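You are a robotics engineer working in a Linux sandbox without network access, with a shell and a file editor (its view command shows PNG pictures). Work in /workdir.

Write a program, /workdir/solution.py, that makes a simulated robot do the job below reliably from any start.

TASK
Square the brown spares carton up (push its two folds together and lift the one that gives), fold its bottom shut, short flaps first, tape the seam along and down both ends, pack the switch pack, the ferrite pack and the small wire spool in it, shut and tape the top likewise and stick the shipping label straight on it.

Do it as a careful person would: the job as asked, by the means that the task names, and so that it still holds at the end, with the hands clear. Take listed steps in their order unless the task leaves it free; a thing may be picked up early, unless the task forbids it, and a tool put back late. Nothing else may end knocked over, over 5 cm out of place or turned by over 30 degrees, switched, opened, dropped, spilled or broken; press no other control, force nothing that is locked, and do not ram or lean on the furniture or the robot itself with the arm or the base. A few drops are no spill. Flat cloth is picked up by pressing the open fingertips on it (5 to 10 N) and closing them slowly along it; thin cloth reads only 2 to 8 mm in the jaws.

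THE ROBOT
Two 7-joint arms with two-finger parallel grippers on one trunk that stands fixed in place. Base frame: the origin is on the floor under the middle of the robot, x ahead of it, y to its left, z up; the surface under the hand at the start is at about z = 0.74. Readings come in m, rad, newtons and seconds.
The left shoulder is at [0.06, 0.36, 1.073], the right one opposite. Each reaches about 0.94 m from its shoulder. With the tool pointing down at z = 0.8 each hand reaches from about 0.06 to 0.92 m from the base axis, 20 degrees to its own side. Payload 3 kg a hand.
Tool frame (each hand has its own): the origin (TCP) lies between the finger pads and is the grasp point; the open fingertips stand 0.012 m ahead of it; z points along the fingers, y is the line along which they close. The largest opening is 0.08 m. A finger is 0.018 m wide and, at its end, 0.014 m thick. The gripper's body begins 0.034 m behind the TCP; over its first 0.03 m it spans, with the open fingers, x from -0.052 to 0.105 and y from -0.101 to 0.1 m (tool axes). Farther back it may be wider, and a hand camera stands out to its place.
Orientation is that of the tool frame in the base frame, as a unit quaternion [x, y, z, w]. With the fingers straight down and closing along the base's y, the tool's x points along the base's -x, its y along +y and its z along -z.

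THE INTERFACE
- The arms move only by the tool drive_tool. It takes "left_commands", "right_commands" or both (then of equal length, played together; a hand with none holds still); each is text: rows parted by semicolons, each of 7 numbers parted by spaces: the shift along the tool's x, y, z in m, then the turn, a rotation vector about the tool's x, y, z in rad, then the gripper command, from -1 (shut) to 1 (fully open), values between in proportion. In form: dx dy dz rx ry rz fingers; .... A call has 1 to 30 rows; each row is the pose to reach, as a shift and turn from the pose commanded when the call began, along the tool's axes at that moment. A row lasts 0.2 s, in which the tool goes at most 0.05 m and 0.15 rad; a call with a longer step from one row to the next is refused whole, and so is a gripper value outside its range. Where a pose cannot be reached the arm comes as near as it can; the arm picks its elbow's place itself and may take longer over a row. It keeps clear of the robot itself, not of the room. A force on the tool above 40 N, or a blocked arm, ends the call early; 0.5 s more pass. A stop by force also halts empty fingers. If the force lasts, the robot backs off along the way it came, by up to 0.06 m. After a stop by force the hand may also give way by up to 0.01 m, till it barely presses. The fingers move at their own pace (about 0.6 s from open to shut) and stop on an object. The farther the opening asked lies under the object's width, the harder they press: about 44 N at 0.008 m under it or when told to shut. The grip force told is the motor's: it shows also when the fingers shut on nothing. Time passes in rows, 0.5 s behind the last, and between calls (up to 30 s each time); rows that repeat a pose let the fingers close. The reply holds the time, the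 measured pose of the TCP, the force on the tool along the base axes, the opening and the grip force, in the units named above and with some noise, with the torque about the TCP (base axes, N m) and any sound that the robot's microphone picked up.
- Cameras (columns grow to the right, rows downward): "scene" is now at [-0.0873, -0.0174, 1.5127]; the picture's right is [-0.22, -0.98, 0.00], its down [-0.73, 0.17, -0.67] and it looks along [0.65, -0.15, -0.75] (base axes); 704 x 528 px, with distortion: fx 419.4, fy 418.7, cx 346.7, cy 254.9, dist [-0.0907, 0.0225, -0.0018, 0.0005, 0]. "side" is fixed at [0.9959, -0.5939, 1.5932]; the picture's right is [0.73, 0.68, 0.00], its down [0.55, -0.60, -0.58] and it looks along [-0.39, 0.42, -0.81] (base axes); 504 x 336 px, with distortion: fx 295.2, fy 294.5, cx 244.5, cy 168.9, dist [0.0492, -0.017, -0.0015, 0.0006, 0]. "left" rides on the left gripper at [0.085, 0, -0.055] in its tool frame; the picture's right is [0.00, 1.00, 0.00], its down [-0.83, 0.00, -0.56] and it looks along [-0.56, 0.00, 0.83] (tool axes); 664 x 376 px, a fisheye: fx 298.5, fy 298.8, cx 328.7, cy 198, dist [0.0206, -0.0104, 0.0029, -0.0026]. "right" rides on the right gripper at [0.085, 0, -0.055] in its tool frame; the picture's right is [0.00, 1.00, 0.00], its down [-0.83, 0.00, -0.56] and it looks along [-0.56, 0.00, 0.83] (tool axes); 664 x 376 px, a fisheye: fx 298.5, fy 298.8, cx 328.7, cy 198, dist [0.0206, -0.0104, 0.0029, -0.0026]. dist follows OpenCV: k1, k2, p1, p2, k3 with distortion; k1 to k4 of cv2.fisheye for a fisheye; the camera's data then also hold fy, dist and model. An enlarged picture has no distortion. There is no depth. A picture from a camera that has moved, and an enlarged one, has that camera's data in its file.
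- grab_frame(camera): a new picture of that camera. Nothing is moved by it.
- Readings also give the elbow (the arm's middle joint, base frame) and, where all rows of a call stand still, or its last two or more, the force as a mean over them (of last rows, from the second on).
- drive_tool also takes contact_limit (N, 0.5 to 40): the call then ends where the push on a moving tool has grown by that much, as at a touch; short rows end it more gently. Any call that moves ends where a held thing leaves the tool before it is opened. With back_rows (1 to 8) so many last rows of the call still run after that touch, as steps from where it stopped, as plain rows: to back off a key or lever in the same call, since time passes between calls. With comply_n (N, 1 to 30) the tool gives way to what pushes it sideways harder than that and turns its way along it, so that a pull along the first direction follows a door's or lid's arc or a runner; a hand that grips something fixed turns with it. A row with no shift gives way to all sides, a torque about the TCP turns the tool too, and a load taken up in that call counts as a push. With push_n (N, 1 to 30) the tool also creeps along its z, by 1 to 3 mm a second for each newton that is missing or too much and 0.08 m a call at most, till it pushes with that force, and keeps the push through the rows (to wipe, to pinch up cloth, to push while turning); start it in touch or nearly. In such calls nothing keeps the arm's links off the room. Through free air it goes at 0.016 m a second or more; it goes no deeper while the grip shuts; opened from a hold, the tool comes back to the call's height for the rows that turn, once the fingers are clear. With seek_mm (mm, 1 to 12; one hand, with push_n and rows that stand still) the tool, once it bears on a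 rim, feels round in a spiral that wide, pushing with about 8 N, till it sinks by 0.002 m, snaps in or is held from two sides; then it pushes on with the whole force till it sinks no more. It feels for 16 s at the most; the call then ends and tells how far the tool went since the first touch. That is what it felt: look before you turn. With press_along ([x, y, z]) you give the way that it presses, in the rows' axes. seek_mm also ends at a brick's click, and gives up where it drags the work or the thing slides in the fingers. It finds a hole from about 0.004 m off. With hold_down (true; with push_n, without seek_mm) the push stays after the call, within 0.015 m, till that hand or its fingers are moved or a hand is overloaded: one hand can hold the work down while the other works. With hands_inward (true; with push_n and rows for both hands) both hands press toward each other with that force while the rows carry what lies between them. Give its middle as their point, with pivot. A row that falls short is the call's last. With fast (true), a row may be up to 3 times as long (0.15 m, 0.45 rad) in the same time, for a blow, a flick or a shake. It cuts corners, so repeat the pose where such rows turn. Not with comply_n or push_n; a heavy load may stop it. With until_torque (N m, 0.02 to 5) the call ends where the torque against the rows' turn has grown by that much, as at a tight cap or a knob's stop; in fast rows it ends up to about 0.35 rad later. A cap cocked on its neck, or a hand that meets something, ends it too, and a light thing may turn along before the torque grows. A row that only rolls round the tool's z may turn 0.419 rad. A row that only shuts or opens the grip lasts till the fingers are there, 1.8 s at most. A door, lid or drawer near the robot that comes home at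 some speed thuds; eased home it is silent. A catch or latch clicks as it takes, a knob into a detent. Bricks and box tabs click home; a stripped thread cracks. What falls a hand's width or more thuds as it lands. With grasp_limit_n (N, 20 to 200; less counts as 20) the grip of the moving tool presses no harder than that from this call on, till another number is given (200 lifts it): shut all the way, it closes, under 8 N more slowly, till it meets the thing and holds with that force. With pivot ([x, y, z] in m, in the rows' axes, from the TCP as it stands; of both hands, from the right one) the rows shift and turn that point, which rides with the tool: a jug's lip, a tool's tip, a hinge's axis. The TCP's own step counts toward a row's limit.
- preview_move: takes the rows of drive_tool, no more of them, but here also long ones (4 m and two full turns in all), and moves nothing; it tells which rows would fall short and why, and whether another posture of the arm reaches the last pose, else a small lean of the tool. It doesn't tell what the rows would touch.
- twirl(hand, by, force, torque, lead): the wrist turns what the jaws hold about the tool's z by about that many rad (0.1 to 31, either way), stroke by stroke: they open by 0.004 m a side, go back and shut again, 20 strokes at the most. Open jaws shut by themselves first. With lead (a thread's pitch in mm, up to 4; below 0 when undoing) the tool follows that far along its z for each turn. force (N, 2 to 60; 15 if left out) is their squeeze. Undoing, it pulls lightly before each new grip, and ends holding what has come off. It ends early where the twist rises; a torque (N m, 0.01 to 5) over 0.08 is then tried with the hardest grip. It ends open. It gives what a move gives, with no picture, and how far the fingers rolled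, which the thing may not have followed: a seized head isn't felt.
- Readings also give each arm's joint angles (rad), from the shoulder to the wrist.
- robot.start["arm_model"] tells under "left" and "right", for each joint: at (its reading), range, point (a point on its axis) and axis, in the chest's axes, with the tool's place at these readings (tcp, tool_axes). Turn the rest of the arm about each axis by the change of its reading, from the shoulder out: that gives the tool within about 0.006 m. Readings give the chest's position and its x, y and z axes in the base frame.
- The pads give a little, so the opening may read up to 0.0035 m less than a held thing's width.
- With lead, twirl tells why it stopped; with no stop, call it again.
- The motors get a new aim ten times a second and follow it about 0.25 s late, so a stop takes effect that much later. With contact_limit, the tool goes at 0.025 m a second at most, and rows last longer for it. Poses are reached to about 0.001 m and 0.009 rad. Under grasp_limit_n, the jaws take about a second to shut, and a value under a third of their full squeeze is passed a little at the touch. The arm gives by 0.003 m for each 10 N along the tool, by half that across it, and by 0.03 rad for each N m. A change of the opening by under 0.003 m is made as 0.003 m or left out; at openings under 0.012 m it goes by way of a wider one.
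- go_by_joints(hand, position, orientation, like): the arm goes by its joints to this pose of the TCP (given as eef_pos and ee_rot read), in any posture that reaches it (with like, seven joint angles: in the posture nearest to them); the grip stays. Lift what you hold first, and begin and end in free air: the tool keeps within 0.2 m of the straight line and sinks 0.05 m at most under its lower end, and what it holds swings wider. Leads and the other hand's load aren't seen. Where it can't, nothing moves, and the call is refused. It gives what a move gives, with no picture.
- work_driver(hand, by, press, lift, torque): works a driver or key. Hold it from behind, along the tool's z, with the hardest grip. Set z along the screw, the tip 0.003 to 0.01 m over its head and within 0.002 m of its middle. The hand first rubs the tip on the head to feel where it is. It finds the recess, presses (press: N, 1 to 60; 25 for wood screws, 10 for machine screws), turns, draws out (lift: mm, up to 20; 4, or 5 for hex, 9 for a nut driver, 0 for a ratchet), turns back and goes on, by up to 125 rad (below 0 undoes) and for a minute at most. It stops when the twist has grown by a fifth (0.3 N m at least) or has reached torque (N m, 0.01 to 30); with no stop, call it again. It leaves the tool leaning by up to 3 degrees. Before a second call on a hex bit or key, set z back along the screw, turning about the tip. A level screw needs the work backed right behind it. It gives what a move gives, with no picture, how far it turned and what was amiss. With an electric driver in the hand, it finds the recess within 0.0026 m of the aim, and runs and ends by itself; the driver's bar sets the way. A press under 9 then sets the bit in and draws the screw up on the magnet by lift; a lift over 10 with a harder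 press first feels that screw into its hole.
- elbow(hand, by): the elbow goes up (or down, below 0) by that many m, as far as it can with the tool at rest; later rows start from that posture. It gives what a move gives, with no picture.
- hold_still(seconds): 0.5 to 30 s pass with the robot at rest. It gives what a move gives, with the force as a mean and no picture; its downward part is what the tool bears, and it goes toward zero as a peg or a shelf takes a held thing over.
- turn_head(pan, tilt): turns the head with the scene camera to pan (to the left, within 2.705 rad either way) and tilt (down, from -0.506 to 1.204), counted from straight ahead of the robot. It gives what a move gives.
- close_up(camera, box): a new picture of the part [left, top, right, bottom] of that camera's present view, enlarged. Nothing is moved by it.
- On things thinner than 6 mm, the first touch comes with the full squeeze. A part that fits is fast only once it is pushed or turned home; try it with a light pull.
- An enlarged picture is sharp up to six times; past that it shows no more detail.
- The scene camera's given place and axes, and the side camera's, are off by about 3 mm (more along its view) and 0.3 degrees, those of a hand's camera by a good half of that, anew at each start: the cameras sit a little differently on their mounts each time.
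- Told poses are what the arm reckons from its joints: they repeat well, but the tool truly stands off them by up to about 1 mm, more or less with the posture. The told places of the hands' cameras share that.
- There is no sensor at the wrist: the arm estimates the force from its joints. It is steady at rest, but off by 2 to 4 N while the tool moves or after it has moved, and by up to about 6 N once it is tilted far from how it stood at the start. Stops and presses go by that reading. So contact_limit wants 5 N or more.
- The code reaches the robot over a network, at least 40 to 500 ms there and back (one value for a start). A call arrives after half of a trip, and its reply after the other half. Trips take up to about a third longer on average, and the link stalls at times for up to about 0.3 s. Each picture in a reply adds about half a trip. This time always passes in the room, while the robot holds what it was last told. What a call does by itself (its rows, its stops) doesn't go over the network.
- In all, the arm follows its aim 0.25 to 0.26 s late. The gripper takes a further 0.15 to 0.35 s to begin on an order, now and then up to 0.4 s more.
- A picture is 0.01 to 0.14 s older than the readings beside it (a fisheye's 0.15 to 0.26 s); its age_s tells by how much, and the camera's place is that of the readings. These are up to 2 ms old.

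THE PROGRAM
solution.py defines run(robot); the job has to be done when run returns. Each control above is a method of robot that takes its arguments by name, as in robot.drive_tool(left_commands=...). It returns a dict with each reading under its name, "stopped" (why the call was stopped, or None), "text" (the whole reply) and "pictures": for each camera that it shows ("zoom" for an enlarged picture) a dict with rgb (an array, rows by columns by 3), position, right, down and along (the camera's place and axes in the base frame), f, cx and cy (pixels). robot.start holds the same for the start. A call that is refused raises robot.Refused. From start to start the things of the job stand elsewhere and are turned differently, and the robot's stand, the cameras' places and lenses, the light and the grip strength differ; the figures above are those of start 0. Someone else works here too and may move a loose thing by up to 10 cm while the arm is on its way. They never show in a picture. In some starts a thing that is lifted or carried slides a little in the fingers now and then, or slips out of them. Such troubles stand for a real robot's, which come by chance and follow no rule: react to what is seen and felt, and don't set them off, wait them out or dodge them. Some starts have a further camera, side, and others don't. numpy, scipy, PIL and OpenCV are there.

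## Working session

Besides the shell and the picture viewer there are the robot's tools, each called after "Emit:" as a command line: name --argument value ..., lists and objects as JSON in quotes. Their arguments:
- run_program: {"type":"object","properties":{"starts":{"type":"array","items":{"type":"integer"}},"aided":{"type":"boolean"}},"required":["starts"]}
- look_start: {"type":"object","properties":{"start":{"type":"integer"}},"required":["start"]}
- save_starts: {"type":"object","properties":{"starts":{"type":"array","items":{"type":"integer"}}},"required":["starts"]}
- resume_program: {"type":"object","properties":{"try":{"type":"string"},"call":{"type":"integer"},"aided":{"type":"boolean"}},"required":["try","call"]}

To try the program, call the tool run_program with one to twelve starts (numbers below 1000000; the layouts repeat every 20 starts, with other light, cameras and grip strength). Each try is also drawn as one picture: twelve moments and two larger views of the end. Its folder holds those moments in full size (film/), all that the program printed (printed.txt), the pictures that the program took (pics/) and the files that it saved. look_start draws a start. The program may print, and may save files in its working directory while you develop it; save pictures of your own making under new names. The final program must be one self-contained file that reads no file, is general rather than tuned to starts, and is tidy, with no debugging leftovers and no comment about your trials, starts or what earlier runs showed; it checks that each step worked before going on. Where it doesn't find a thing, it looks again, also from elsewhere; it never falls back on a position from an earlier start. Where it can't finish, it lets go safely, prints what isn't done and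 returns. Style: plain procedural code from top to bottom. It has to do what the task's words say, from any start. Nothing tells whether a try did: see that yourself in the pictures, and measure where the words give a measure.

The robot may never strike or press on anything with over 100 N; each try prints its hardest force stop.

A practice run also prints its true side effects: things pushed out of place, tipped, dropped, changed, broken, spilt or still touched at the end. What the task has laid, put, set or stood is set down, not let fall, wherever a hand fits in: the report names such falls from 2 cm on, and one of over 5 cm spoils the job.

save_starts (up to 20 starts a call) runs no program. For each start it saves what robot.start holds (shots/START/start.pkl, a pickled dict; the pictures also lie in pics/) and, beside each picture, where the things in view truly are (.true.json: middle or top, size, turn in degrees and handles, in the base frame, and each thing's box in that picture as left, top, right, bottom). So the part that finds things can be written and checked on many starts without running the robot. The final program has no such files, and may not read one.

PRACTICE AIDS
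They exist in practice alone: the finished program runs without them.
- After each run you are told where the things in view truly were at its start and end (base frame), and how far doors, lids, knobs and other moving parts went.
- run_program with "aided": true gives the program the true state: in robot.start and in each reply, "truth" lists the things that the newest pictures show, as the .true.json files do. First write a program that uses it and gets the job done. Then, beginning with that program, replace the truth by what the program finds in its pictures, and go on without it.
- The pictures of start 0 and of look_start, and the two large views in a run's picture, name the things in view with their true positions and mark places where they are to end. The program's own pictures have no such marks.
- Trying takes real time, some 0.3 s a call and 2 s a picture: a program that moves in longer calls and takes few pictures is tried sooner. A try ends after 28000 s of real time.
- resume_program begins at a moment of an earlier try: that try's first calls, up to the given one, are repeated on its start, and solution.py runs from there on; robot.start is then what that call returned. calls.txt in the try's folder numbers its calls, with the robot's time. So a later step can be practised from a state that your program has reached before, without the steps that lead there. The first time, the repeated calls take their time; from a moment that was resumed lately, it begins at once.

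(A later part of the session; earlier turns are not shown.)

Emit:
run_program --starts '[41,42,43,44,45,47,49,50,51,53,55,59]' --aided true

```text
start 41: the program ran to its end; ended at 939 s after 468 calls; force stops 1, the hardest at 42 N; side effects: none; picture: runs/074_start41/film.png
truly, at the start (base frame, m): brown spares carton middle [0.511, -0.291, 0.742], turned -93.0 degrees; switch pack middle [0.402, -0.052, 0.757], turned 120.0 degrees; brown spares carton inside top [0.472, -0.289, 0.818], turned -93.0 degrees; ferrite pack middle [0.552, -0.056, 0.756], turned 134.0 degrees; small wire spool middle [0.427, 0.105, 0.756], turned 120.0 degrees; shipping label middle [0.595, 0.088, 0.815], turned -87.0 degrees; label feeder middle [0.628, 0.09, 0.777], turned -87.0 degrees; brown spares carton back wall middle [0.503, -0.441, 0.751], turned to 178.0 degrees (shut 90.0, open 0.0); brown spares carton back bottom flap middle [0.419, -0.436, 0.751], turned to 0.0 degrees (shut 90.0, open 0.0); brown spares carton back top flap middle [0.587, -0.445, 0.751], turned to 0.0 degrees (shut 90.0, open 0.0); red tape gun middle [0.536, -0.622, 0.769], turned 6.0 degrees; brown spares carton front bottom flap middle [0.427, -0.286, 0.742], turned to 0.0 degrees (shut 90.0, open 0.0); brown spares carton front top flap middle [0.595, -0.295, 0.742], turned to 0.0 degrees (shut 90.0, open 0.0); brown spares carton left wall middle [0.513, -0.256, 0.748], turned to 2.0 degrees (shut 90.0, open 0.0); brown spares carton left bottom flap middle [0.433, -0.251, 0.748], turned to 0.0 degrees (shut 90.0, open 0.0); brown spares carton left top flap middle [0.593, -0.26, 0.748], turned to 0.0 degrees (shut 90.0, open 0.0)
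truly, at the end (base frame, m): brown spares carton middle [0.586, -0.383, 0.787], turned -145.0 degrees; shipping label middle [0.518, -0.293, 0.835], turned -55.0 degrees; brown spares carton right top flap middle [0.479, -0.363, 0.829], turned to 89.9 degrees (shut 90.0, open 0.0); red tape gun middle [0.535, -0.622, 0.769], turned 6.0 degrees; brown spares carton right wall middle [0.448, -0.386, 0.787], turned to 88.1 degrees (shut 90.0, open 0.0); brown spares carton front top flap middle [0.564, -0.351, 0.833], turned to 90.2 degrees (shut 90.0, open 0.0)
truly, parts that move: brown spares carton back wall turns from 90 (shut) to 0 (open) degrees: 178 at the start, 45 to 178 on the way, 91.9 at the end; brown spares carton back bottom flap turns from 90 (shut) to 0 (open) degrees: 0 at the start, -102.4 to 90.3 on the way, 90 at the end; brown spares carton back top flap turns from 90 (shut) to 0 (open) degrees: 0 at the start, -104 to 90.3 on the way, 90.2 at the end; brown spares carton front bottom flap turns from 90 (shut) to 0 (open) degrees: 0 at the start, -104.5 to 90.3 on the way, 90 at the end; brown spares carton front top flap turns from 90 (shut) to 0 (open) degrees: 0 at the start, -105.8 to 90.3 on the way, 90.2 at the end; brown spares carton left wall turns from 90 (shut) to 0 (open) degrees: 2 at the start, 2 to 135 on the way, 88.1 at the end; brown spares carton left bottom flap turns from 90 (shut) to 0 (open) degrees: 0 at the start, 0 to 90 on the way, 89.7 at the end; brown spares carton left top flap turns from 90 (shut) to 0 (open) degrees: 0 at the start, -1.9 to 93 on the way, 89.9 at the end
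TROUBLE the ferrite pack does not go down into the carton #252

start 42: the program ran to its end; ended at 409 s after 192 calls; force stops 1, the hardest at 55 N; side effects: none; picture: runs/074_start42/film.png
truly, at the start (base frame, m): brown spares carton middle [0.657, -0.102, 0.742], turned -90.0 degrees; switch pack middle [0.578, 0.098, 0.757], turned -85.0 degrees; brown spares carton inside top [0.618, -0.102, 0.818], turned -90.0 degrees; ferrite pack middle [0.686, 0.108, 0.756], turned 153.0 degrees; small wire spool middle [0.577, 0.198, 0.756], turned 100.0 degrees; shipping label middle [0.791, 0.18, 0.815], turned -90.0 degrees; brown spares carton back bottom flap middle [0.573, -0.251, 0.751], turned to 0.0 degrees (shut 90.0, open 0.0); brown spares carton right bottom flap middle [0.577, -0.287, 0.744], turned to -0.0 degrees (shut 90.0, open 0.0); brown spares carton back wall middle [0.657, -0.252, 0.751], turned to 178.0 degrees (shut 90.0, open 0.0); brown spares carton right wall middle [0.657, -0.287, 0.744], turned to 2.0 degrees (shut 90.0, open 0.0); brown spares carton back top flap middle [0.741, -0.252, 0.751], turned to 0.0 degrees (shut 90.0, open 0.0); brown spares carton right top flap middle [0.737, -0.287, 0.744], turned to -0.0 degrees (shut 90.0, open 0.0); brown spares carton front bottom flap middle [0.573, -0.102, 0.742], turned to 0.0 degrees (shut 90.0, open 0.0); brown spares carton left bottom flap middle [0.577, -0.066, 0.748], turned to 0.0 degrees (shut 90.0, open 0.0); brown spares carton left wall middle [0.657, -0.067, 0.748], turned to 2.0 degrees (shut 90.0, open 0.0); brown spares carton front top flap middle [0.741, -0.102, 0.742], turned to 0.0 degrees (shut 90.0, open 0.0)
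truly, at the end (base frame, m): brown spares carton middle [0.564, -0.567, 0.861], turned -35.0 degrees; switch pack middle [0.578, 0.098, 0.757], turned -85.0 degrees; brown spares carton inside top [0.608, -0.504, 0.901], turned -35.0 degrees; ferrite pack middle [0.686, 0.108, 0.756], turned 153.0 degrees; small wire spool middle [0.577, 0.198, 0.756], turned 100.0 degrees; shipping label middle [0.791, 0.18, 0.815], turned -90.0 degrees; brown spares carton front bottom flap middle [0.58, -0.545, 0.934], turned to 45.9 degrees (shut 90.0, open 0.0); brown spares carton left bottom flap middle [0.548, -0.462, 0.906], turned to 86.6 degrees (shut 90.0, open 0.0); brown spares carton back bottom flap middle [0.637, -0.464, 0.934], turned to 46.0 degrees (shut 90.0, open 0.0); brown spares carton left wall middle [0.517, -0.44, 0.861], turned to 89.9 degrees (shut 90.0, open 0.0); brown spares carton right bottom flap middle [0.669, -0.547, 0.906], turned to 86.6 degrees (shut 90.0, open 0.0); brown spares carton front top flap middle [0.565, -0.566, 0.778], turned to 1.5 degrees (shut 90.0, open 0.0); brown spares carton back wall middle [0.653, -0.441, 0.861], turned to 90.1 degrees (shut 90.0, open 0.0); brown spares carton right wall middle [0.7, -0.568, 0.861], turned to 89.9 degrees (shut 90.0, open 0.0); brown spares carton left top flap middle [0.516, -0.439, 0.782], turned to -1.3 degrees (shut 90.0, open 0.0)
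truly, parts that move: brown spares carton back bottom flap turns from 90 (shut) to 0 (open) degrees: 0 at the start, -102.9 to 90 on the way, 46 at the end; brown spares carton right bottom flap turns from 90 (shut) to 0 (open) degrees: -0 at the start, -0 to 89.8 on the way, 86.6 at the end; brown spares carton back wall turns from 90 (shut) to 0 (open) degrees: 178 at the start, 45 to 178 on the way, 90.1 at the end; brown spares carton right wall turns from 90 (shut) to 0 (open) degrees: 2 at the start, 2 to 135 on the way, 89.9 at the end; brown spares carton back top flap turns from 90 (shut) to 0 (open) degrees: 0 at the start, -1.3 to 4.7 on the way, -1.3 at the end; brown spares carton right top flap turns from 90 (shut) to 0 (open) degrees: -0 at the start, -0 to 1 on the way, 1 at the end; brown spares carton front bottom flap turns from 90 (shut) to 0 (open) degrees: 0 at the start, -103.4 to 90 on the way, 45.9 at the end; brown spares carton left bottom flap turns from 90 (shut) to 0 (open) degrees: 0 at the start, 0 to 89.7 on the way, 86.6 at the end
TROUBLE the gun does not sit in the jaws #117
TROUBLE a move ended early (stopped in row 11 (right hand): the held thing left the tool; the commanded pose i #122
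TROUBLE the gun does not sit in the jaws #148
TROUBLE a move ended early (stopped in row 22 (right hand): the force on the tool passed its limit at 55 N (th #151
TROUBLE the gun does not sit in the jaws #179
GAVE UP at 2 shutting and taping the bottom

start 43: the program ran to its end; ended at 1687 s after 836 calls; force stops 2, the hardest at 40 N; side effects: none; picture: runs/074_start43/film.png
truly, at the start (base frame, m): brown spares carton middle [0.474, -0.203, 0.742], turned -86.0 degrees; switch pack middle [0.352, -0.005, 0.757], turned -147.0 degrees; brown spares carton inside top [0.435, -0.206, 0.818], turned -86.0 degrees; ferrite pack middle [0.478, 0.002, 0.756], turned 39.0 degrees; small wire spool middle [0.45, 0.143, 0.756], turned 59.0 degrees; shipping label middle [0.589, 0.163, 0.815], turned -83.0 degrees; brown spares carton back wall middle [0.485, -0.353, 0.751], turned to 178.0 degrees (shut 90.0, open 0.0); brown spares carton back top flap middle [0.569, -0.347, 0.751], turned to 0.0 degrees (shut 90.0, open 0.0); brown spares carton back bottom flap middle [0.402, -0.359, 0.751], turned to 0.0 degrees (shut 90.0, open 0.0); brown spares carton front top flap middle [0.558, -0.197, 0.742], turned to 0.0 degrees (shut 90.0, open 0.0); brown spares carton left wall middle [0.471, -0.168, 0.748], turned to 2.0 degrees (shut 90.0, open 0.0); brown spares carton front bottom flap middle [0.39, -0.209, 0.742], turned to 0.0 degrees (shut 90.0, open 0.0); label feeder middle [0.622, 0.167, 0.777], turned -83.0 degrees; brown spares carton left top flap middle [0.551, -0.162, 0.748], turned to 0.0 degrees (shut 90.0, open 0.0); brown spares carton left bottom flap middle [0.392, -0.174, 0.748], turned to 0.0 degrees (shut 90.0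, open 0.0); red tape gun middle [0.485, -0.597, 0.769], turned -16.0 degrees
truly, at the end (base frame, m): brown spares carton middle [0.499, -0.311, 0.787], turned -162.0 degrees; switch pack middle [0.523, -0.225, 0.764], turned 18.0 degrees; brown spares carton inside top [0.475, -0.238, 0.748], turned -162.0 degrees; ferrite pack middle [0.428, -0.257, 0.763], turned 19.0 degrees; small wire spool middle [0.523, -0.224, 0.797], turned 78.0 degrees; shipping label middle [0.589, 0.163, 0.815], turned -83.0 degrees; red tape gun middle [0.558, -0.639, 0.769], turned -3.0 degrees; brown spares carton front top flap middle [0.49, -0.285, 0.86], turned to 46.1 degrees (shut 90.0, open 0.0)
truly, parts that move: brown spares carton back wall turns from 90 (shut) to 0 (open) degrees: 178 at the start, 45 to 178 on the way, 91.5 at the end; brown spares carton back top flap turns from 90 (shut) to 0 (open) degrees: 0 at the start, -104.5 to 90.3 on the way, 46.7 at the end; brown spares carton back bottom flap turns from 90 (shut) to 0 (open) degrees: 0 at the start, -101.4 to 90.3 on the way, 90 at the end; brown spares carton front top flap turns from 90 (shut) to 0 (open) degrees: 0 at the start, -105.8 to 90.3 on the way, 46.1 at the end; brown spares carton left wall turns from 90 (shut) to 0 (open) degrees: 2 at the start, 2 to 135 on the way, 88.5 at the end; brown spares carton front bottom flap turns from 90 (shut) to 0 (open) degrees: 0 at the start, -103.7 to 90.3 on the way, 90 at the end; brown spares carton left top flap turns from 90 (shut) to 0 (open) degrees: 0 at the start, -1.9 to 91.3 on the way, 87.9 at the end; brown spares carton left bottom flap turns from 90 (shut) to 0 (open) degrees: 0 at the start, 0 to 90 on the way, 89.7 at the end
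TROUBLE a move ended early (stopped in row 17 (left hand): the force on the tool passed its limit at 40 N (the #25
TROUBLE a move ended early (stopped in row 8 (right hand): the held thing left the tool; the commanded pose is #133
TROUBLE a move ended early (out of reach) #240
TROUBLE the tape gun keeps sliding in the jaws #457
TROUBLE the tape gun keeps sliding in the jaws #546
TROUBLE the tape gun keeps sliding in the jaws #635
TROUBLE a move ended early (stopped in row 1 (right hand): the force on the tool passed its limit at 40 N (the #722
TROUBLE the tape gun keeps sliding in the jaws #825
GAVE UP at 7 shutting and taping the top

start 44: the program ran to its end; ended at 775 s after 419 calls; force stops 0; side effects: none; picture: runs/074_start44/film.png
truly, at the start (base frame, m): brown spares carton middle [0.625, -0.135, 0.742], turned -91.0 degrees; switch pack middle [0.498, 0.115, 0.757], turned -157.0 degrees; brown spares carton inside top [0.585, -0.134, 0.818], turned -91.0 degrees; ferrite pack middle [0.624, 0.152, 0.756], turned -144.0 degrees; small wire spool middle [0.54, 0.255, 0.756], turned 81.0 degrees; shipping label middle [0.733, 0.263, 0.815], turned -88.0 degrees; brown spares carton front bottom flap middle [0.541, -0.134, 0.742], turned to 0.0 degrees (shut 90.0, open 0.0); brown spares carton back bottom flap middle [0.538, -0.284, 0.751], turned to 0.0 degrees (shut 90.0, open 0.0); brown spares carton left bottom flap middle [0.545, -0.099, 0.748], turned to 0.0 degrees (shut 90.0, open 0.0); brown spares carton back wall middle [0.622, -0.285, 0.751], turned to 178.0 degrees (shut 90.0, open 0.0); brown spares carton left wall middle [0.625, -0.1, 0.748], turned to 2.0 degrees (shut 90.0, open 0.0); brown spares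 carton right bottom flap middle [0.542, -0.319, 0.744], turned to -0.0 degrees (shut 90.0, open 0.0); brown spares carton right wall middle [0.622, -0.32, 0.744], turned to 2.0 degrees (shut 90.0, open 0.0); brown spares carton front top flap middle [0.708, -0.136, 0.742], turned to 0.0 degrees (shut 90.0, open 0.0); brown spares carton back top flap middle [0.706, -0.286, 0.751], turned to 0.0 degrees (shut 90.0, open 0.0); brown spares carton left top flap middle [0.705, -0.101, 0.748], turned to 0.0 degrees (shut 90.0, open 0.0)
truly, at the end (base frame, m): brown spares carton middle [0.593, -0.292, 0.787], turned -172.0 degrees; shipping label middle [0.575, -0.182, 0.835], turned -83.0 degrees
truly, parts that move: brown spares carton front bottom flap turns from 90 (shut) to 0 (open) degrees: 0 at the start, -103.5 to 90.3 on the way, 90 at the end; brown spares carton back bottom flap turns from 90 (shut) to 0 (open) degrees: 0 at the start, -103.3 to 90.3 on the way, 90 at the end; brown spares carton left bottom flap turns from 90 (shut) to 0 (open) degrees: 0 at the start, 0 to 90 on the way, 89.7 at the end; brown spares carton back wall turns from 90 (shut) to 0 (open) degrees: 178 at the start, 45 to 178 on the way, 91.7 at the end; brown spares carton left wall turns from 90 (shut) to 0 (open) degrees: 2 at the start, 2 to 135 on the way, 88.3 at the end; brown spares carton right bottom flap turns from 90 (shut) to 0 (open) degrees: -0 at the start, -0.1 to 90 on the way, 89.7 at the end; brown spares carton right wall turns from 90 (shut) to 0 (open) degrees: 2 at the start, 2 to 135 on the way, 88.3 at the end; brown spares carton front top flap turns from 90 (shut) to 0 (open) degrees: 0 at the start, -106.3 to 90.3 on the way, 90.2 at the end

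start 45: the program ran to its end; ended at 401 s after 200 calls; force stops 0; side effects: none; picture: runs/074_start45/film.png
truly, at the start (base frame, m): brown spares carton middle [0.666, -0.215, 0.742], turned -94.0 degrees; switch pack middle [0.565, -0.005, 0.757], turned 84.0 degrees; brown spares carton inside top [0.627, -0.213, 0.818], turned -94.0 degrees; ferrite pack middle [0.702, 0.052, 0.756], turned 38.0 degrees; small wire spool middle [0.622, 0.174, 0.756], turned 89.0 degrees; shipping label middle [0.745, 0.19, 0.815], turned -91.0 degrees; brown spares carton back wall middle [0.657, -0.365, 0.751], turned to 178.0 degrees (shut 90.0, open 0.0); brown spares carton back bottom flap middle [0.573, -0.36, 0.751], turned to 0.0 degrees (shut 90.0, open 0.0); brown spares carton right wall middle [0.655, -0.4, 0.744], turned to 2.0 degrees (shut 90.0, open 0.0); brown spares carton right bottom flap middle [0.575, -0.395, 0.744], turned to -0.0 degrees (shut 90.0, open 0.0); brown spares carton back top flap middle [0.74, -0.37, 0.751], turned to 0.0 degrees (shut 90.0, open 0.0); brown spares carton front bottom flap middle [0.582, -0.21, 0.742], turned to 0.0 degrees (shut 90.0, open 0.0); brown spares carton left wall middle [0.668, -0.18, 0.748], turned to 2.0 degrees (shut 90.0, open 0.0); brown spares carton left bottom flap middle [0.589, -0.175, 0.748], turned to 0.0 degrees (shut 90.0, open 0.0); brown spares carton right top flap middle [0.734, -0.405, 0.744], turned to -0.0 degrees (shut 90.0, open 0.0); brown spares carton front top flap middle [0.75, -0.221, 0.742], turned to 0.0 degrees (shut 90.0, open 0.0)
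truly, at the end (base frame, m): brown spares carton middle [0.61, -0.33, 0.861], turned 2.0 degrees; switch pack middle [0.565, -0.005, 0.757], turned 84.0 degrees; brown spares carton inside top [0.607, -0.253, 0.901], turned 2.0 degrees; ferrite pack middle [0.702, 0.052, 0.756], turned 38.0 degrees; small wire spool middle [0.622, 0.174, 0.756], turned 89.0 degrees; shipping label middle [0.745, 0.19, 0.815], turned -91.0 degrees; brown spares carton front bottom flap middle [0.609, -0.302, 0.933], turned to 46.7 degrees (shut 90.0, open 0.0); red tape gun middle [0.549, -0.4, 0.781], turned -6.0 degrees; brown spares carton left bottom flap middle [0.536, -0.257, 0.904], turned to 88.1 degrees (shut 90.0, open 0.0)
truly, parts that move: brown spares carton back wall turns from 90 (shut) to 0 (open) degrees: 178 at the start, 45 to 178 on the way, 91.7 at the end; brown spares carton back bottom flap turns from 90 (shut) to 0 (open) degrees: 0 at the start, -101.9 to 90.3 on the way, 47.5 at the end; brown spares carton right wall turns from 90 (shut) to 0 (open) degrees: 2 at the start, 2 to 135 on the way, 88.3 at the end; brown spares carton right bottom flap turns from 90 (shut) to 0 (open) degrees: -0 at the start, -0 to 90 on the way, 88.1 at the end; brown spares carton back top flap turns from 90 (shut) to 0 (open) degrees: 0 at the start, -1.2 to 4.7 on the way, 1.6 at the end; brown spares carton front bottom flap turns from 90 (shut) to 0 (open) degrees: 0 at the start, -104 to 90.3 on the way, 46.7 at the end; brown spares carton left wall turns from 90 (shut) to 0 (open) degrees: 2 at the start, 2 to 135 on the way, 88.3 at the end; brown spares carton left bottom flap turns from 90 (shut) to 0 (open) degrees: 0 at the start, 0 to 90.3 on the way, 88.1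 at the end
TROUBLE a move ended early (stopped in row 12 (right hand): the held thing left the tool; the commanded pose i #109
TROUBLE the tape gun was not found #129
TROUBLE the tape gun was not found #149
TROUBLE the tape gun was not found #169
TROUBLE the tape gun was not found #189
GAVE UP at 2 shutting and taping the bottom

start 47: the program ran to its end; ended at 852 s after 430 calls; force stops 0; side effects: none; picture: runs/074_start47/film.png
truly, at the start (base frame, m): brown spares carton middle [0.522, -0.044, 0.742], turned -83.0 degrees; switch pack middle [0.458, 0.153, 0.757], turned -65.0 degrees; brown spares carton inside top [0.483, -0.048, 0.818], turned -83.0 degrees; ferrite pack middle [0.569, 0.225, 0.756], turned -77.0 degrees; small wire spool middle [0.489, 0.333, 0.756], turned 83.0 degrees; shipping label middle [0.682, 0.27, 0.815], turned -68.0 degrees; brown spares carton left bottom flap middle [0.439, -0.018, 0.748], turned to 0.0 degrees (shut 90.0, open 0.0); brown spares carton front bottom flap middle [0.439, -0.054, 0.742], turned to 0.0 degrees (shut 90.0, open 0.0); brown spares carton left wall middle [0.518, -0.009, 0.748], turned to 2.0 degrees (shut 90.0, open 0.0); brown spares carton back bottom flap middle [0.456, -0.202, 0.751], turned to 0.0 degrees (shut 90.0, open 0.0); brown spares carton back wall middle [0.54, -0.193, 0.751], turned to 178.0 degrees (shut 90.0, open 0.0); brown spares carton right bottom flap middle [0.464, -0.237, 0.744], turned to -0.0 degrees (shut 90.0, open 0.0); brown spares carton left top flap middle [0.598, 0.0, 0.748], turned to 0.0 degrees (shut 90.0, open 0.0); brown spares carton front top flap middle [0.606, -0.034, 0.742], turned to 0.0 degrees (shut 90.0, open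 0.0); brown spares carton right wall middle [0.544, -0.228, 0.744], turned to 2.0 degrees (shut 90.0, open 0.0); label feeder middle [0.712, 0.283, 0.777], turned -68.0 degrees
truly, at the end (base frame, m): brown spares carton middle [0.562, -0.178, 0.787], turned -159.0 degrees; shipping label middle [0.521, -0.075, 0.835], turned -69.0 degrees
truly, parts that move: brown spares carton left bottom flap turns from 90 (shut) to 0 (open) degrees: 0 at the start, 0 to 90 on the way, 89.7 at the end; brown spares carton front bottom flap turns from 90 (shut) to 0 (open) degrees: 0 at the start, -103.6 to 90.3 on the way, 90 at the end; brown spares carton left wall turns from 90 (shut) to 0 (open) degrees: 2 at the start, 2 to 135 on the way, 87.5 at the end; brown spares carton back bottom flap turns from 90 (shut) to 0 (open) degrees: 0 at the start, -103 to 90.3 on the way, 90 at the end; brown spares carton back wall turns from 90 (shut) to 0 (open) degrees: 178 at the start, 45 to 178 on the way, 92.5 at the end; brown spares carton right bottom flap turns from 90 (shut) to 0 (open) degrees: -0 at the start, -0 to 90 on the way, 89.7 at the end; brown spares carton left top flap turns from 90 (shut) to 0 (open) degrees: 0 at the start, -2 to 92.6 on the way, 89.9 at the end; brown spares carton front top flap turns from 90 (shut) to 0 (open) degrees: 0 at the start, -105.2 to 90.3 on the way, 90.2 at the end

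start 49: the program ran to its end; ended at 996 s after 457 calls; force stops 0; side effects: none; picture: runs/074_start49/film.png
truly, at the start (base frame, m): brown spares carton middle [0.581, -0.181, 0.742], turned -95.0 degrees; switch pack middle [0.464, 0.105, 0.757], turned -64.0 degrees; brown spares carton inside top [0.541, -0.178, 0.818], turned -95.0 degrees; ferrite pack middle [0.576, 0.117, 0.756], turned -87.0 degrees; small wire spool middle [0.499, 0.235, 0.756], turned 98.0 degrees; shipping label middle [0.664, 0.177, 0.815], turned -84.0 degrees; label feeder middle [0.697, 0.18, 0.777], turned -84.0 degrees; brown spares carton back top flap middle [0.65, -0.338, 0.751], turned to 0.0 degrees (shut 90.0, open 0.0); brown spares carton back wall middle [0.567, -0.331, 0.751], turned to 178.0 degrees (shut 90.0, open 0.0); brown spares carton front top flap middle [0.664, -0.189, 0.742], turned to 0.0 degrees (shut 90.0, open 0.0); brown spares carton left top flap middle [0.664, -0.154, 0.748], turned to 0.0 degrees (shut 90.0, open 0.0); brown spares carton right wall middle [0.564, -0.366, 0.744], turned to 2.0 degrees (shut 90.0, open 0.0); brown spares carton left wall middle [0.584, -0.146, 0.748], turned to 2.0 degrees (shut 90.0, open 0.0); brown spares carton back bottom flap middle [0.483, -0.323, 0.751], turned to 0.0 degrees (shut 90.0, open 0.0); brown spares carton right bottom flap middle [0.484, -0.358, 0.744], turned to -0.0 degrees (shut 90.0, open 0.0); brown spares carton front bottom flap middle [0.497, -0.173, 0.742], turned to 0.0 degrees (shut 90.0, open 0.0)
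truly, at the end (base frame, m): brown spares carton middle [0.576, -0.328, 0.787], turned -160.0 degrees; shipping label middle [0.533, -0.222, 0.835], turned -70.0 degrees; red tape gun middle [0.593, -0.512, 0.769], turned 0.0 degrees
truly, parts that move: brown spares carton back top flap turns from 90 (shut) to 0 (open) degrees: 0 at the start, -104.9 to 90.3 on the way, 90.2 at the end; brown spares carton back wall turns from 90 (shut) to 0 (open) degrees: 178 at the start, 45 to 178 on the way, 92.5 at the end; brown spares carton front top flap turns from 90 (shut) to 0 (open) degrees: 0 at the start, -105.7 to 90.3 on the way, 90.2 at the end; brown spares carton left top flap turns from 90 (shut) to 0 (open) degrees: 0 at the start, -2 to 91.4 on the way, 89.9 at the end; brown spares carton right wall turns from 90 (shut) to 0 (open) degrees: 2 at the start, 2 to 135 on the way, 87.5 at the end; brown spares carton left wall turns from 90 (shut) to 0 (open) degrees: 2 at the start, 2 to 135 on the way, 87.5 at the end; brown spares carton back bottom flap turns from 90 (shut) to 0 (open) degrees: 0 at the start, -103 to 90.3 on the way, 90 at the end; brown spares carton right bottom flap turns from 90 (shut) to 0 (open) degrees: -0 at the start, -0 to 90 on the way, 89.7 at the end
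TROUBLE a move ended early (stopped in row 13 (right hand): the held thing left the tool; the commanded pose i #261

start 50: the program ran to its end; ended at 430 s after 213 calls; force stops 0; side effects: none; picture: runs/074_start50/film.png
truly, at the start (base frame, m): brown spares carton middle [0.666, -0.152, 0.742], turned -95.0 degrees; switch pack middle [0.546, 0.003, 0.757], turned 57.0 degrees; brown spares carton inside top [0.627, -0.149, 0.818], turned -95.0 degrees; ferrite pack middle [0.648, 0.058, 0.756], turned -79.0 degrees; small wire spool middle [0.649, 0.177, 0.756], turned 84.0 degrees; shipping label middle [0.776, 0.142, 0.815], turned -114.0 degrees; brown spares carton back wall middle [0.653, -0.301, 0.751], turned to 178.0 degrees (shut 90.0, open 0.0); brown spares carton back bottom flap middle [0.569, -0.294, 0.751], turned to 0.0 degrees (shut 90.0, open 0.0); brown spares carton back top flap middle [0.736, -0.309, 0.751], turned to 0.0 degrees (shut 90.0, open 0.0); brown spares carton front bottom flap middle [0.583, -0.144, 0.742], turned to 0.0 degrees (shut 90.0, open 0.0); brown spares carton left wall middle [0.67, -0.117, 0.748], turned to 2.0 degrees (shut 90.0, open 0.0); brown spares carton left bottom flap middle [0.59, -0.11, 0.748], turned to 0.0 degrees (shut 90.0, open 0.0); brown spares carton front top flap middle [0.75, -0.16, 0.742], turned to 0.0 degrees (shut 90.0, open 0.0); brown spares carton left top flap middle [0.749, -0.125, 0.748], turned to 0.0 degrees (shut 90.0, open 0.0); red tape gun middle [0.75, -0.581, 0.769], turned -3.0 degrees; label feeder middle [0.806, 0.128, 0.777], turned -114.0 degrees
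truly, at the end (base frame, m): brown spares carton middle [0.63, -0.3, 0.861], turned 2.0 degrees; switch pack middle [0.53, 0.017, 0.757], turned 42.0 degrees; brown spares carton inside top [0.628, -0.223, 0.901], turned 2.0 degrees; ferrite pack middle [0.648, 0.059, 0.756], turned -79.0 degrees; small wire spool middle [0.649, 0.177, 0.756], turned 84.0 degrees; shipping label middle [0.776, 0.142, 0.815], turned -114.0 degrees
truly, parts that move: brown spares carton back wall turns from 90 (shut) to 0 (open) degrees: 178 at the start, 45 to 178 on the way, 91.6 at the end; brown spares carton back bottom flap turns from 90 (shut) to 0 (open) degrees: 0 at the start, -103.4 to 90.3 on the way, 90.3 at the end; brown spares carton back top flap turns from 90 (shut) to 0 (open) degrees: 0 at the start, -0.7 to 5.2 on the way, 1.5 at the end; brown spares carton front bottom flap turns from 90 (shut) to 0 (open) degrees: 0 at the start, -103 to 90.3 on the way, 90.3 at the end; brown spares carton left wall turns from 90 (shut) to 0 (open) degrees: 2 at the start, 2 to 135 on the way, 88.4 at the end; brown spares carton left bottom flap turns from 90 (shut) to 0 (open) degrees: 0 at the start, -0.2 to 90 on the way, 90 at the end; brown spares carton front top flap turns from 90 (shut) to 0 (open) degrees: 0 at the start, -2.3 to 2.7 on the way, 0.9 at the end; brown spares carton left top flap turns from 90 (shut) to 0 (open) degrees: 0 at the start, -2.2 to 0 on the way, -1.3 at the end
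TROUBLE a move ended early (stopped in row 7 (right hand): the held thing left the tool; the commanded pose is #140
TROUBLE a move ended early (out of reach) #156
TROUBLE a move ended early (out of reach) #170
TROUBLE a move ended early (out of reach) #186
TROUBLE a move ended early (out of reach) #202
GAVE UP at 2 shutting and taping the bottom

start 51: the program ran to its end; ended at 709 s after 369 calls; force stops 0; side effects: none; picture: runs/074_start51/film.png
truly, at the start (base frame, m): brown spares carton middle [0.528, -0.167, 0.742], turned -94.0 degrees; switch pack middle [0.397, 0.037, 0.757], turned 50.0 degrees; brown spares carton inside top [0.489, -0.164, 0.818], turned -94.0 degrees; ferrite pack middle [0.52, 0.053, 0.756], turned 156.0 degrees; small wire spool middle [0.491, 0.179, 0.756], turned 55.0 degrees; shipping label middle [0.639, 0.168, 0.815], turned -82.0 degrees; label feeder middle [0.671, 0.172, 0.777], turned -82.0 degrees; brown spares carton back wall middle [0.517, -0.316, 0.751], turned to 178.0 degrees (shut 90.0, open 0.0); brown spares carton back top flap middle [0.601, -0.322, 0.751], turned to 0.0 degrees (shut 90.0, open 0.0); brown spares carton right wall middle [0.515, -0.351, 0.744], turned to 2.0 degrees (shut 90.0, open 0.0); brown spares carton right top flap middle [0.594, -0.357, 0.744], turned to -0.0 degrees (shut 90.0, open 0.0); brown spares carton back bottom flap middle [0.434, -0.31, 0.751], turned to 0.0 degrees (shut 90.0, open 0.0); brown spares carton right bottom flap middle [0.435, -0.345, 0.744], turned to -0.0 degrees (shut 90.0, open 0.0); brown spares carton front top flap middle [0.612, -0.173, 0.742], turned to 0.0 degrees (shut 90.0, open 0.0); brown spares carton left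 wall middle [0.531, -0.132, 0.748], turned to 2.0 degrees (shut 90.0, open 0.0); brown spares carton left top flap middle [0.61, -0.137, 0.748], turned to 0.0 degrees (shut 90.0, open 0.0)
truly, at the end (base frame, m): brown spares carton middle [0.496, -0.231, 0.861], turned 16.0 degrees; switch pack middle [0.397, 0.037, 0.757], turned 50.0 degrees; brown spares carton inside top [0.474, -0.158, 0.901], turned 16.0 degrees; ferrite pack middle [0.52, 0.053, 0.756], turned 156.0 degrees; small wire spool middle [0.491, 0.179, 0.756], turned 55.0 degrees; shipping label middle [0.639, 0.168, 0.815], turned -82.0 degrees; red tape gun middle [0.584, -0.602, 0.769], turned -9.0 degrees
truly, parts that move: brown spares carton back wall turns from 90 (shut) to 0 (open) degrees: 178 at the start, 45 to 178 on the way, 90.9 at the end; brown spares carton back top flap turns from 90 (shut) to 0 (open) degrees: 0 at the start, -0.8 to 7.6 on the way, 1.5 at the end; brown spares carton right wall turns from 90 (shut) to 0 (open) degrees: 2 at the start, 2 to 135 on the way, 89.1 at the end; brown spares carton right top flap turns from 90 (shut) to 0 (open) degrees: -0 at the start, -0 to 0.7 on the way, 0.7 at the end; brown spares carton back bottom flap turns from 90 (shut) to 0 (open) degrees: 0 at the start, -102.3 to 90.3 on the way, 47.2 at the end; brown spares carton right bottom flap turns from 90 (shut) to 0 (open) degrees: -0 at the start, -0 to 90 on the way, 87.4 at the end; brown spares carton front top flap turns from 90 (shut) to 0 (open) degrees: 0 at the start, -2 to 3.4 on the way, -0.1 at the end; brown spares carton left wall turns from 90 (shut) to 0 (open) degrees: 2 at the start, 2 to 135 on the way, 89.1 at the end
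TROUBLE the gun does not sit in the jaws #115
TROUBLE the gun does not sit in the jaws #200
TROUBLE the gun does not sit in the jaws #251
TROUBLE the gun does not sit in the jaws #302
TROUBLE the gun does not sit in the jaws #353
GAVE UP at 2 shutting and taping the bottom

start 53: the program ran to its end; ended at 798 s after 435 calls; force stops 0; side effects: none; picture: runs/074_start53/film.png
truly, at the start (base frame, m): brown spares carton middle [0.628, -0.036, 0.742], turned -95.0 degrees; switch pack middle [0.533, 0.183, 0.757], turned -74.0 degrees; brown spares carton inside top [0.589, -0.033, 0.818], turned -95.0 degrees; ferrite pack middle [0.643, 0.171, 0.756], turned 21.0 degrees; small wire spool middle [0.529, 0.293, 0.756], turned 83.0 degrees; shipping label middle [0.741, 0.252, 0.815], turned -84.0 degrees; brown spares carton front bottom flap middle [0.545, -0.029, 0.742], turned to 0.0 degrees (shut 90.0, open 0.0); brown spares carton left bottom flap middle [0.552, 0.006, 0.748], turned to 0.0 degrees (shut 90.0, open 0.0); brown spares carton back bottom flap middle [0.532, -0.178, 0.751], turned to 0.0 degrees (shut 90.0, open 0.0); brown spares carton left wall middle [0.632, -0.001, 0.748], turned to 2.0 degrees (shut 90.0, open 0.0); brown spares carton right bottom flap middle [0.532, -0.214, 0.744], turned to -0.0 degrees (shut 90.0, open 0.0); brown spares carton back wall middle [0.615, -0.186, 0.751], turned to 178.0 degrees (shut 90.0, open 0.0); brown spares carton right wall middle [0.612, -0.221, 0.744], turned to 2.0 degrees (shut 90.0, open 0.0); brown spares carton left top flap middle [0.711, -0.008, 0.748], turned to 0.0 degrees (shut 90.0, open 0.0); brown spares carton front top flap middle [0.712, -0.044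, 0.742], turned to 0.0 degrees (shut 90.0, open 0.0); brown spares carton back top flap middle [0.699, -0.193, 0.751], turned to 0.0 degrees (shut 90.0, open 0.0)
truly, at the end (base frame, m): brown spares carton middle [0.606, -0.202, 0.787], turned -173.0 degrees; shipping label middle [0.603, -0.089, 0.835], turned -83.0 degrees
truly, parts that move: brown spares carton front bottom flap turns from 90 (shut) to 0 (open) degrees: 0 at the start, -103.8 to 90.3 on the way, 90 at the end; brown spares carton left bottom flap turns from 90 (shut) to 0 (open) degrees: 0 at the start, -0.3 to 90 on the way, 89.7 at the end; brown spares carton back bottom flap turns from 90 (shut) to 0 (open) degrees: 0 at the start, -102.9 to 90.3 on the way, 90 at the end; brown spares carton left wall turns from 90 (shut) to 0 (open) degrees: 2 at the start, 2 to 135 on the way, 87.8 at the end; brown spares carton right bottom flap turns from 90 (shut) to 0 (open) degrees: -0 at the start, -0 to 91.1 on the way, 89.7 at the end; brown spares carton back wall turns from 90 (shut) to 0 (open) degrees: 178 at the start, 45 to 178 on the way, 92.2 at the end; brown spares carton right wall turns from 90 (shut) to 0 (open) degrees: 2 at the start, 2 to 135 on the way, 87.8 at the end; brown spares carton left top flap turns from 90 (shut) to 0 (open) degrees: 0 at the start, -2 to 92.5 on the way, 89.9 at the end
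TROUBLE a move ended early (stopped in row 13 (left hand): the held thing left the tool; the commanded pose is #247

start 55: the program ran to its end; ended at 818 s after 423 calls; force stops 0; side effects: none; picture: runs/074_start55/film.png
truly, at the start (base frame, m): brown spares carton middle [0.619, -0.082, 0.742], turned -97.0 degrees; switch pack middle [0.512, 0.146, 0.757], turned -112.0 degrees; brown spares carton inside top [0.58, -0.077, 0.818], turned -97.0 degrees; ferrite pack middle [0.606, 0.154, 0.756], turned -89.0 degrees; small wire spool middle [0.538, 0.303, 0.756], turned 113.0 degrees; shipping label middle [0.7, 0.285, 0.815], turned -88.0 degrees; brown spares carton back wall middle [0.601, -0.231, 0.751], turned to 178.0 degrees (shut 90.0, open 0.0); brown spares carton back bottom flap middle [0.518, -0.221, 0.751], turned to 0.0 degrees (shut 90.0, open 0.0); brown spares carton front bottom flap middle [0.536, -0.072, 0.742], turned to 0.0 degrees (shut 90.0, open 0.0); brown spares carton left wall middle [0.623, -0.047, 0.748], turned to 2.0 degrees (shut 90.0, open 0.0); label feeder middle [0.733, 0.286, 0.777], turned -88.0 degrees; brown spares carton left bottom flap middle [0.544, -0.037, 0.748], turned to 0.0 degrees (shut 90.0, open 0.0); brown spares carton right wall middle [0.597, -0.266, 0.744], turned to 2.0 degrees (shut 90.0, open 0.0); brown spares carton right bottom flap middle [0.517, -0.256, 0.744], turned to -0.0 degrees (shut 90.0, open 0.0); brown spares carton back top flap middle [0.684, -0.241, 0.751], turned to 0.0 degrees (shut 90.0, open 0.0); brown spares carton front top flap middle [0.702, -0.092, 0.742], turned to 0.0 degrees (shut 90.0, open 0.0)
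truly, at the end (base frame, m): brown spares carton middle [0.595, -0.23, 0.787], turned -168.0 degrees; shipping label middle [0.57, -0.121, 0.835], turned -78.0 degrees
truly, parts that move: brown spares carton back wall turns from 90 (shut) to 0 (open) degrees: 178 at the start, 45 to 178 on the way, 91.7 at the end; brown spares carton back bottom flap turns from 90 (shut) to 0 (open) degrees: 0 at the start, -102.1 to 90.3 on the way, 90 at the end; brown spares carton front bottom flap turns from 90 (shut) to 0 (open) degrees: 0 at the start, -103 to 90.3 on the way, 90 at the end; brown spares carton left wall turns from 90 (shut) to 0 (open) degrees: 2 at the start, 2 to 135 on the way, 88.3 at the end; brown spares carton left bottom flap turns from 90 (shut) to 0 (open) degrees: 0 at the start, 0 to 90 on the way, 89.7 at the end; brown spares carton right wall turns from 90 (shut) to 0 (open) degrees: 2 at the start, 2 to 135 on the way, 88.3 at the end; brown spares carton right bottom flap turns from 90 (shut) to 0 (open) degrees: -0 at the start, -0 to 90 on the way, 89.7 at the end; brown spares carton back top flap turns from 90 (shut) to 0 (open) degrees: 0 at the start, -105.1 to 90.3 on the way, 90.2 at the end

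start 59: the program ran to its end; ended at 994 s after 473 calls; force stops 1, the hardest at 40 N; side effects: none; picture: runs/074_start59/film.png
truly, at the start (base frame, m): brown spares carton middle [0.477, -0.218, 0.742], turned -94.0 degrees; switch pack middle [0.37, 0.073, 0.757], turned 57.0 degrees; brown spares carton inside top [0.437, -0.216, 0.818], turned -94.0 degrees; ferrite pack middle [0.481, 0.042, 0.756], turned -93.0 degrees; small wire spool middle [0.435, 0.227, 0.756], turned 84.0 degrees; shipping label middle [0.571, 0.181, 0.815], turned -84.0 degrees; label feeder middle [0.603, 0.184, 0.777], turned -84.0 degrees; brown spares carton left wall middle [0.479, -0.183, 0.748], turned to 2.0 degrees (shut 90.0, open 0.0); brown spares carton left bottom flap middle [0.399, -0.178, 0.748], turned to 0.0 degrees (shut 90.0, open 0.0); brown spares carton left top flap middle [0.559, -0.188, 0.748], turned to 0.0 degrees (shut 90.0, open 0.0); brown spares carton front bottom flap middle [0.393, -0.213, 0.742], turned to 0.0 degrees (shut 90.0, open 0.0); brown spares carton front top flap middle [0.56, -0.224, 0.742], turned to 0.0 degrees (shut 90.0, open 0.0); brown spares carton back wall middle [0.467, -0.368, 0.751], turned to 178.0 degrees (shut 90.0, open 0.0); brown spares carton back bottom flap middle [0.384, -0.363, 0.751], turned to 0.0 degrees (shut 90.0, open 0.0); brown spares carton back top flap middle [0.551, -0.373, 0.751], turned to 0.0 degrees (shut 90.0, open 0.0); brown spares carton right wall middle [0.465, -0.403, 0.744], turned to 2.0 degrees (shut 90.0, open 0.0)
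truly, at the end (base frame, m): brown spares carton middle [0.483, -0.288, 0.861], turned 17.0 degrees; switch pack middle [0.37, 0.073, 0.757], turned 57.0 degrees; brown spares carton inside top [0.46, -0.215, 0.901], turned 17.0 degrees; ferrite pack middle [0.481, 0.042, 0.756], turned -93.0 degrees; small wire spool middle [0.435, 0.227, 0.756], turned 84.0 degrees; shipping label middle [0.571, 0.181, 0.815], turned -84.0 degrees; brown spares carton front bottom flap middle [0.475, -0.262, 0.934], turned to 46.2 degrees (shut 90.0, open 0.0); red tape gun middle [0.53, -0.546, 0.769], turned 8.0 degrees; brown spares carton left bottom flap middle [0.39, -0.236, 0.905], turned to 86.8 degrees (shut 90.0, open 0.0)
truly, parts that move: brown spares carton left wall turns from 90 (shut) to 0 (open) degrees: 2 at the start, 2 to 135 on the way, 89.7 at the end; brown spares carton left bottom flap turns from 90 (shut) to 0 (open) degrees: 0 at the start, 0 to 90 on the way, 86.8 at the end; brown spares carton left top flap turns from 90 (shut) to 0 (open) degrees: 0 at the start, -1.8 to 0 on the way, -1.1 at the end; brown spares carton front bottom flap turns from 90 (shut) to 0 (open) degrees: 0 at the start, -103.7 to 90.3 on the way, 46.2 at the end; brown spares carton front top flap turns from 90 (shut) to 0 (open) degrees: 0 at the start, -2.1 to 2.8 on the way, -0.2 at the end; brown spares carton back wall turns from 90 (shut) to 0 (open) degrees: 178 at the start, 45 to 178 on the way, 90.3 at the end; brown spares carton back bottom flap turns from 90 (shut) to 0 (open) degrees: 0 at the start, -102 to 90.3 on the way, 47.1 at the end; brown spares carton back top flap turns from 90 (shut) to 0 (open) degrees: 0 at the start, -0.9 to 7.1 on the way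, 1.5 at the end
TROUBLE the tape gun keeps sliding in the jaws #170
TROUBLE the tape gun keeps sliding in the jaws #259
TROUBLE the tape gun is not where it was #296
TROUBLE a move ended early (stopped in row 5 (right hand): the held thing left the tool; the commanded pose is #358
TROUBLE the tape gun keeps sliding in the jaws #462
GAVE UP at 2 shutting and taping the bottom
```

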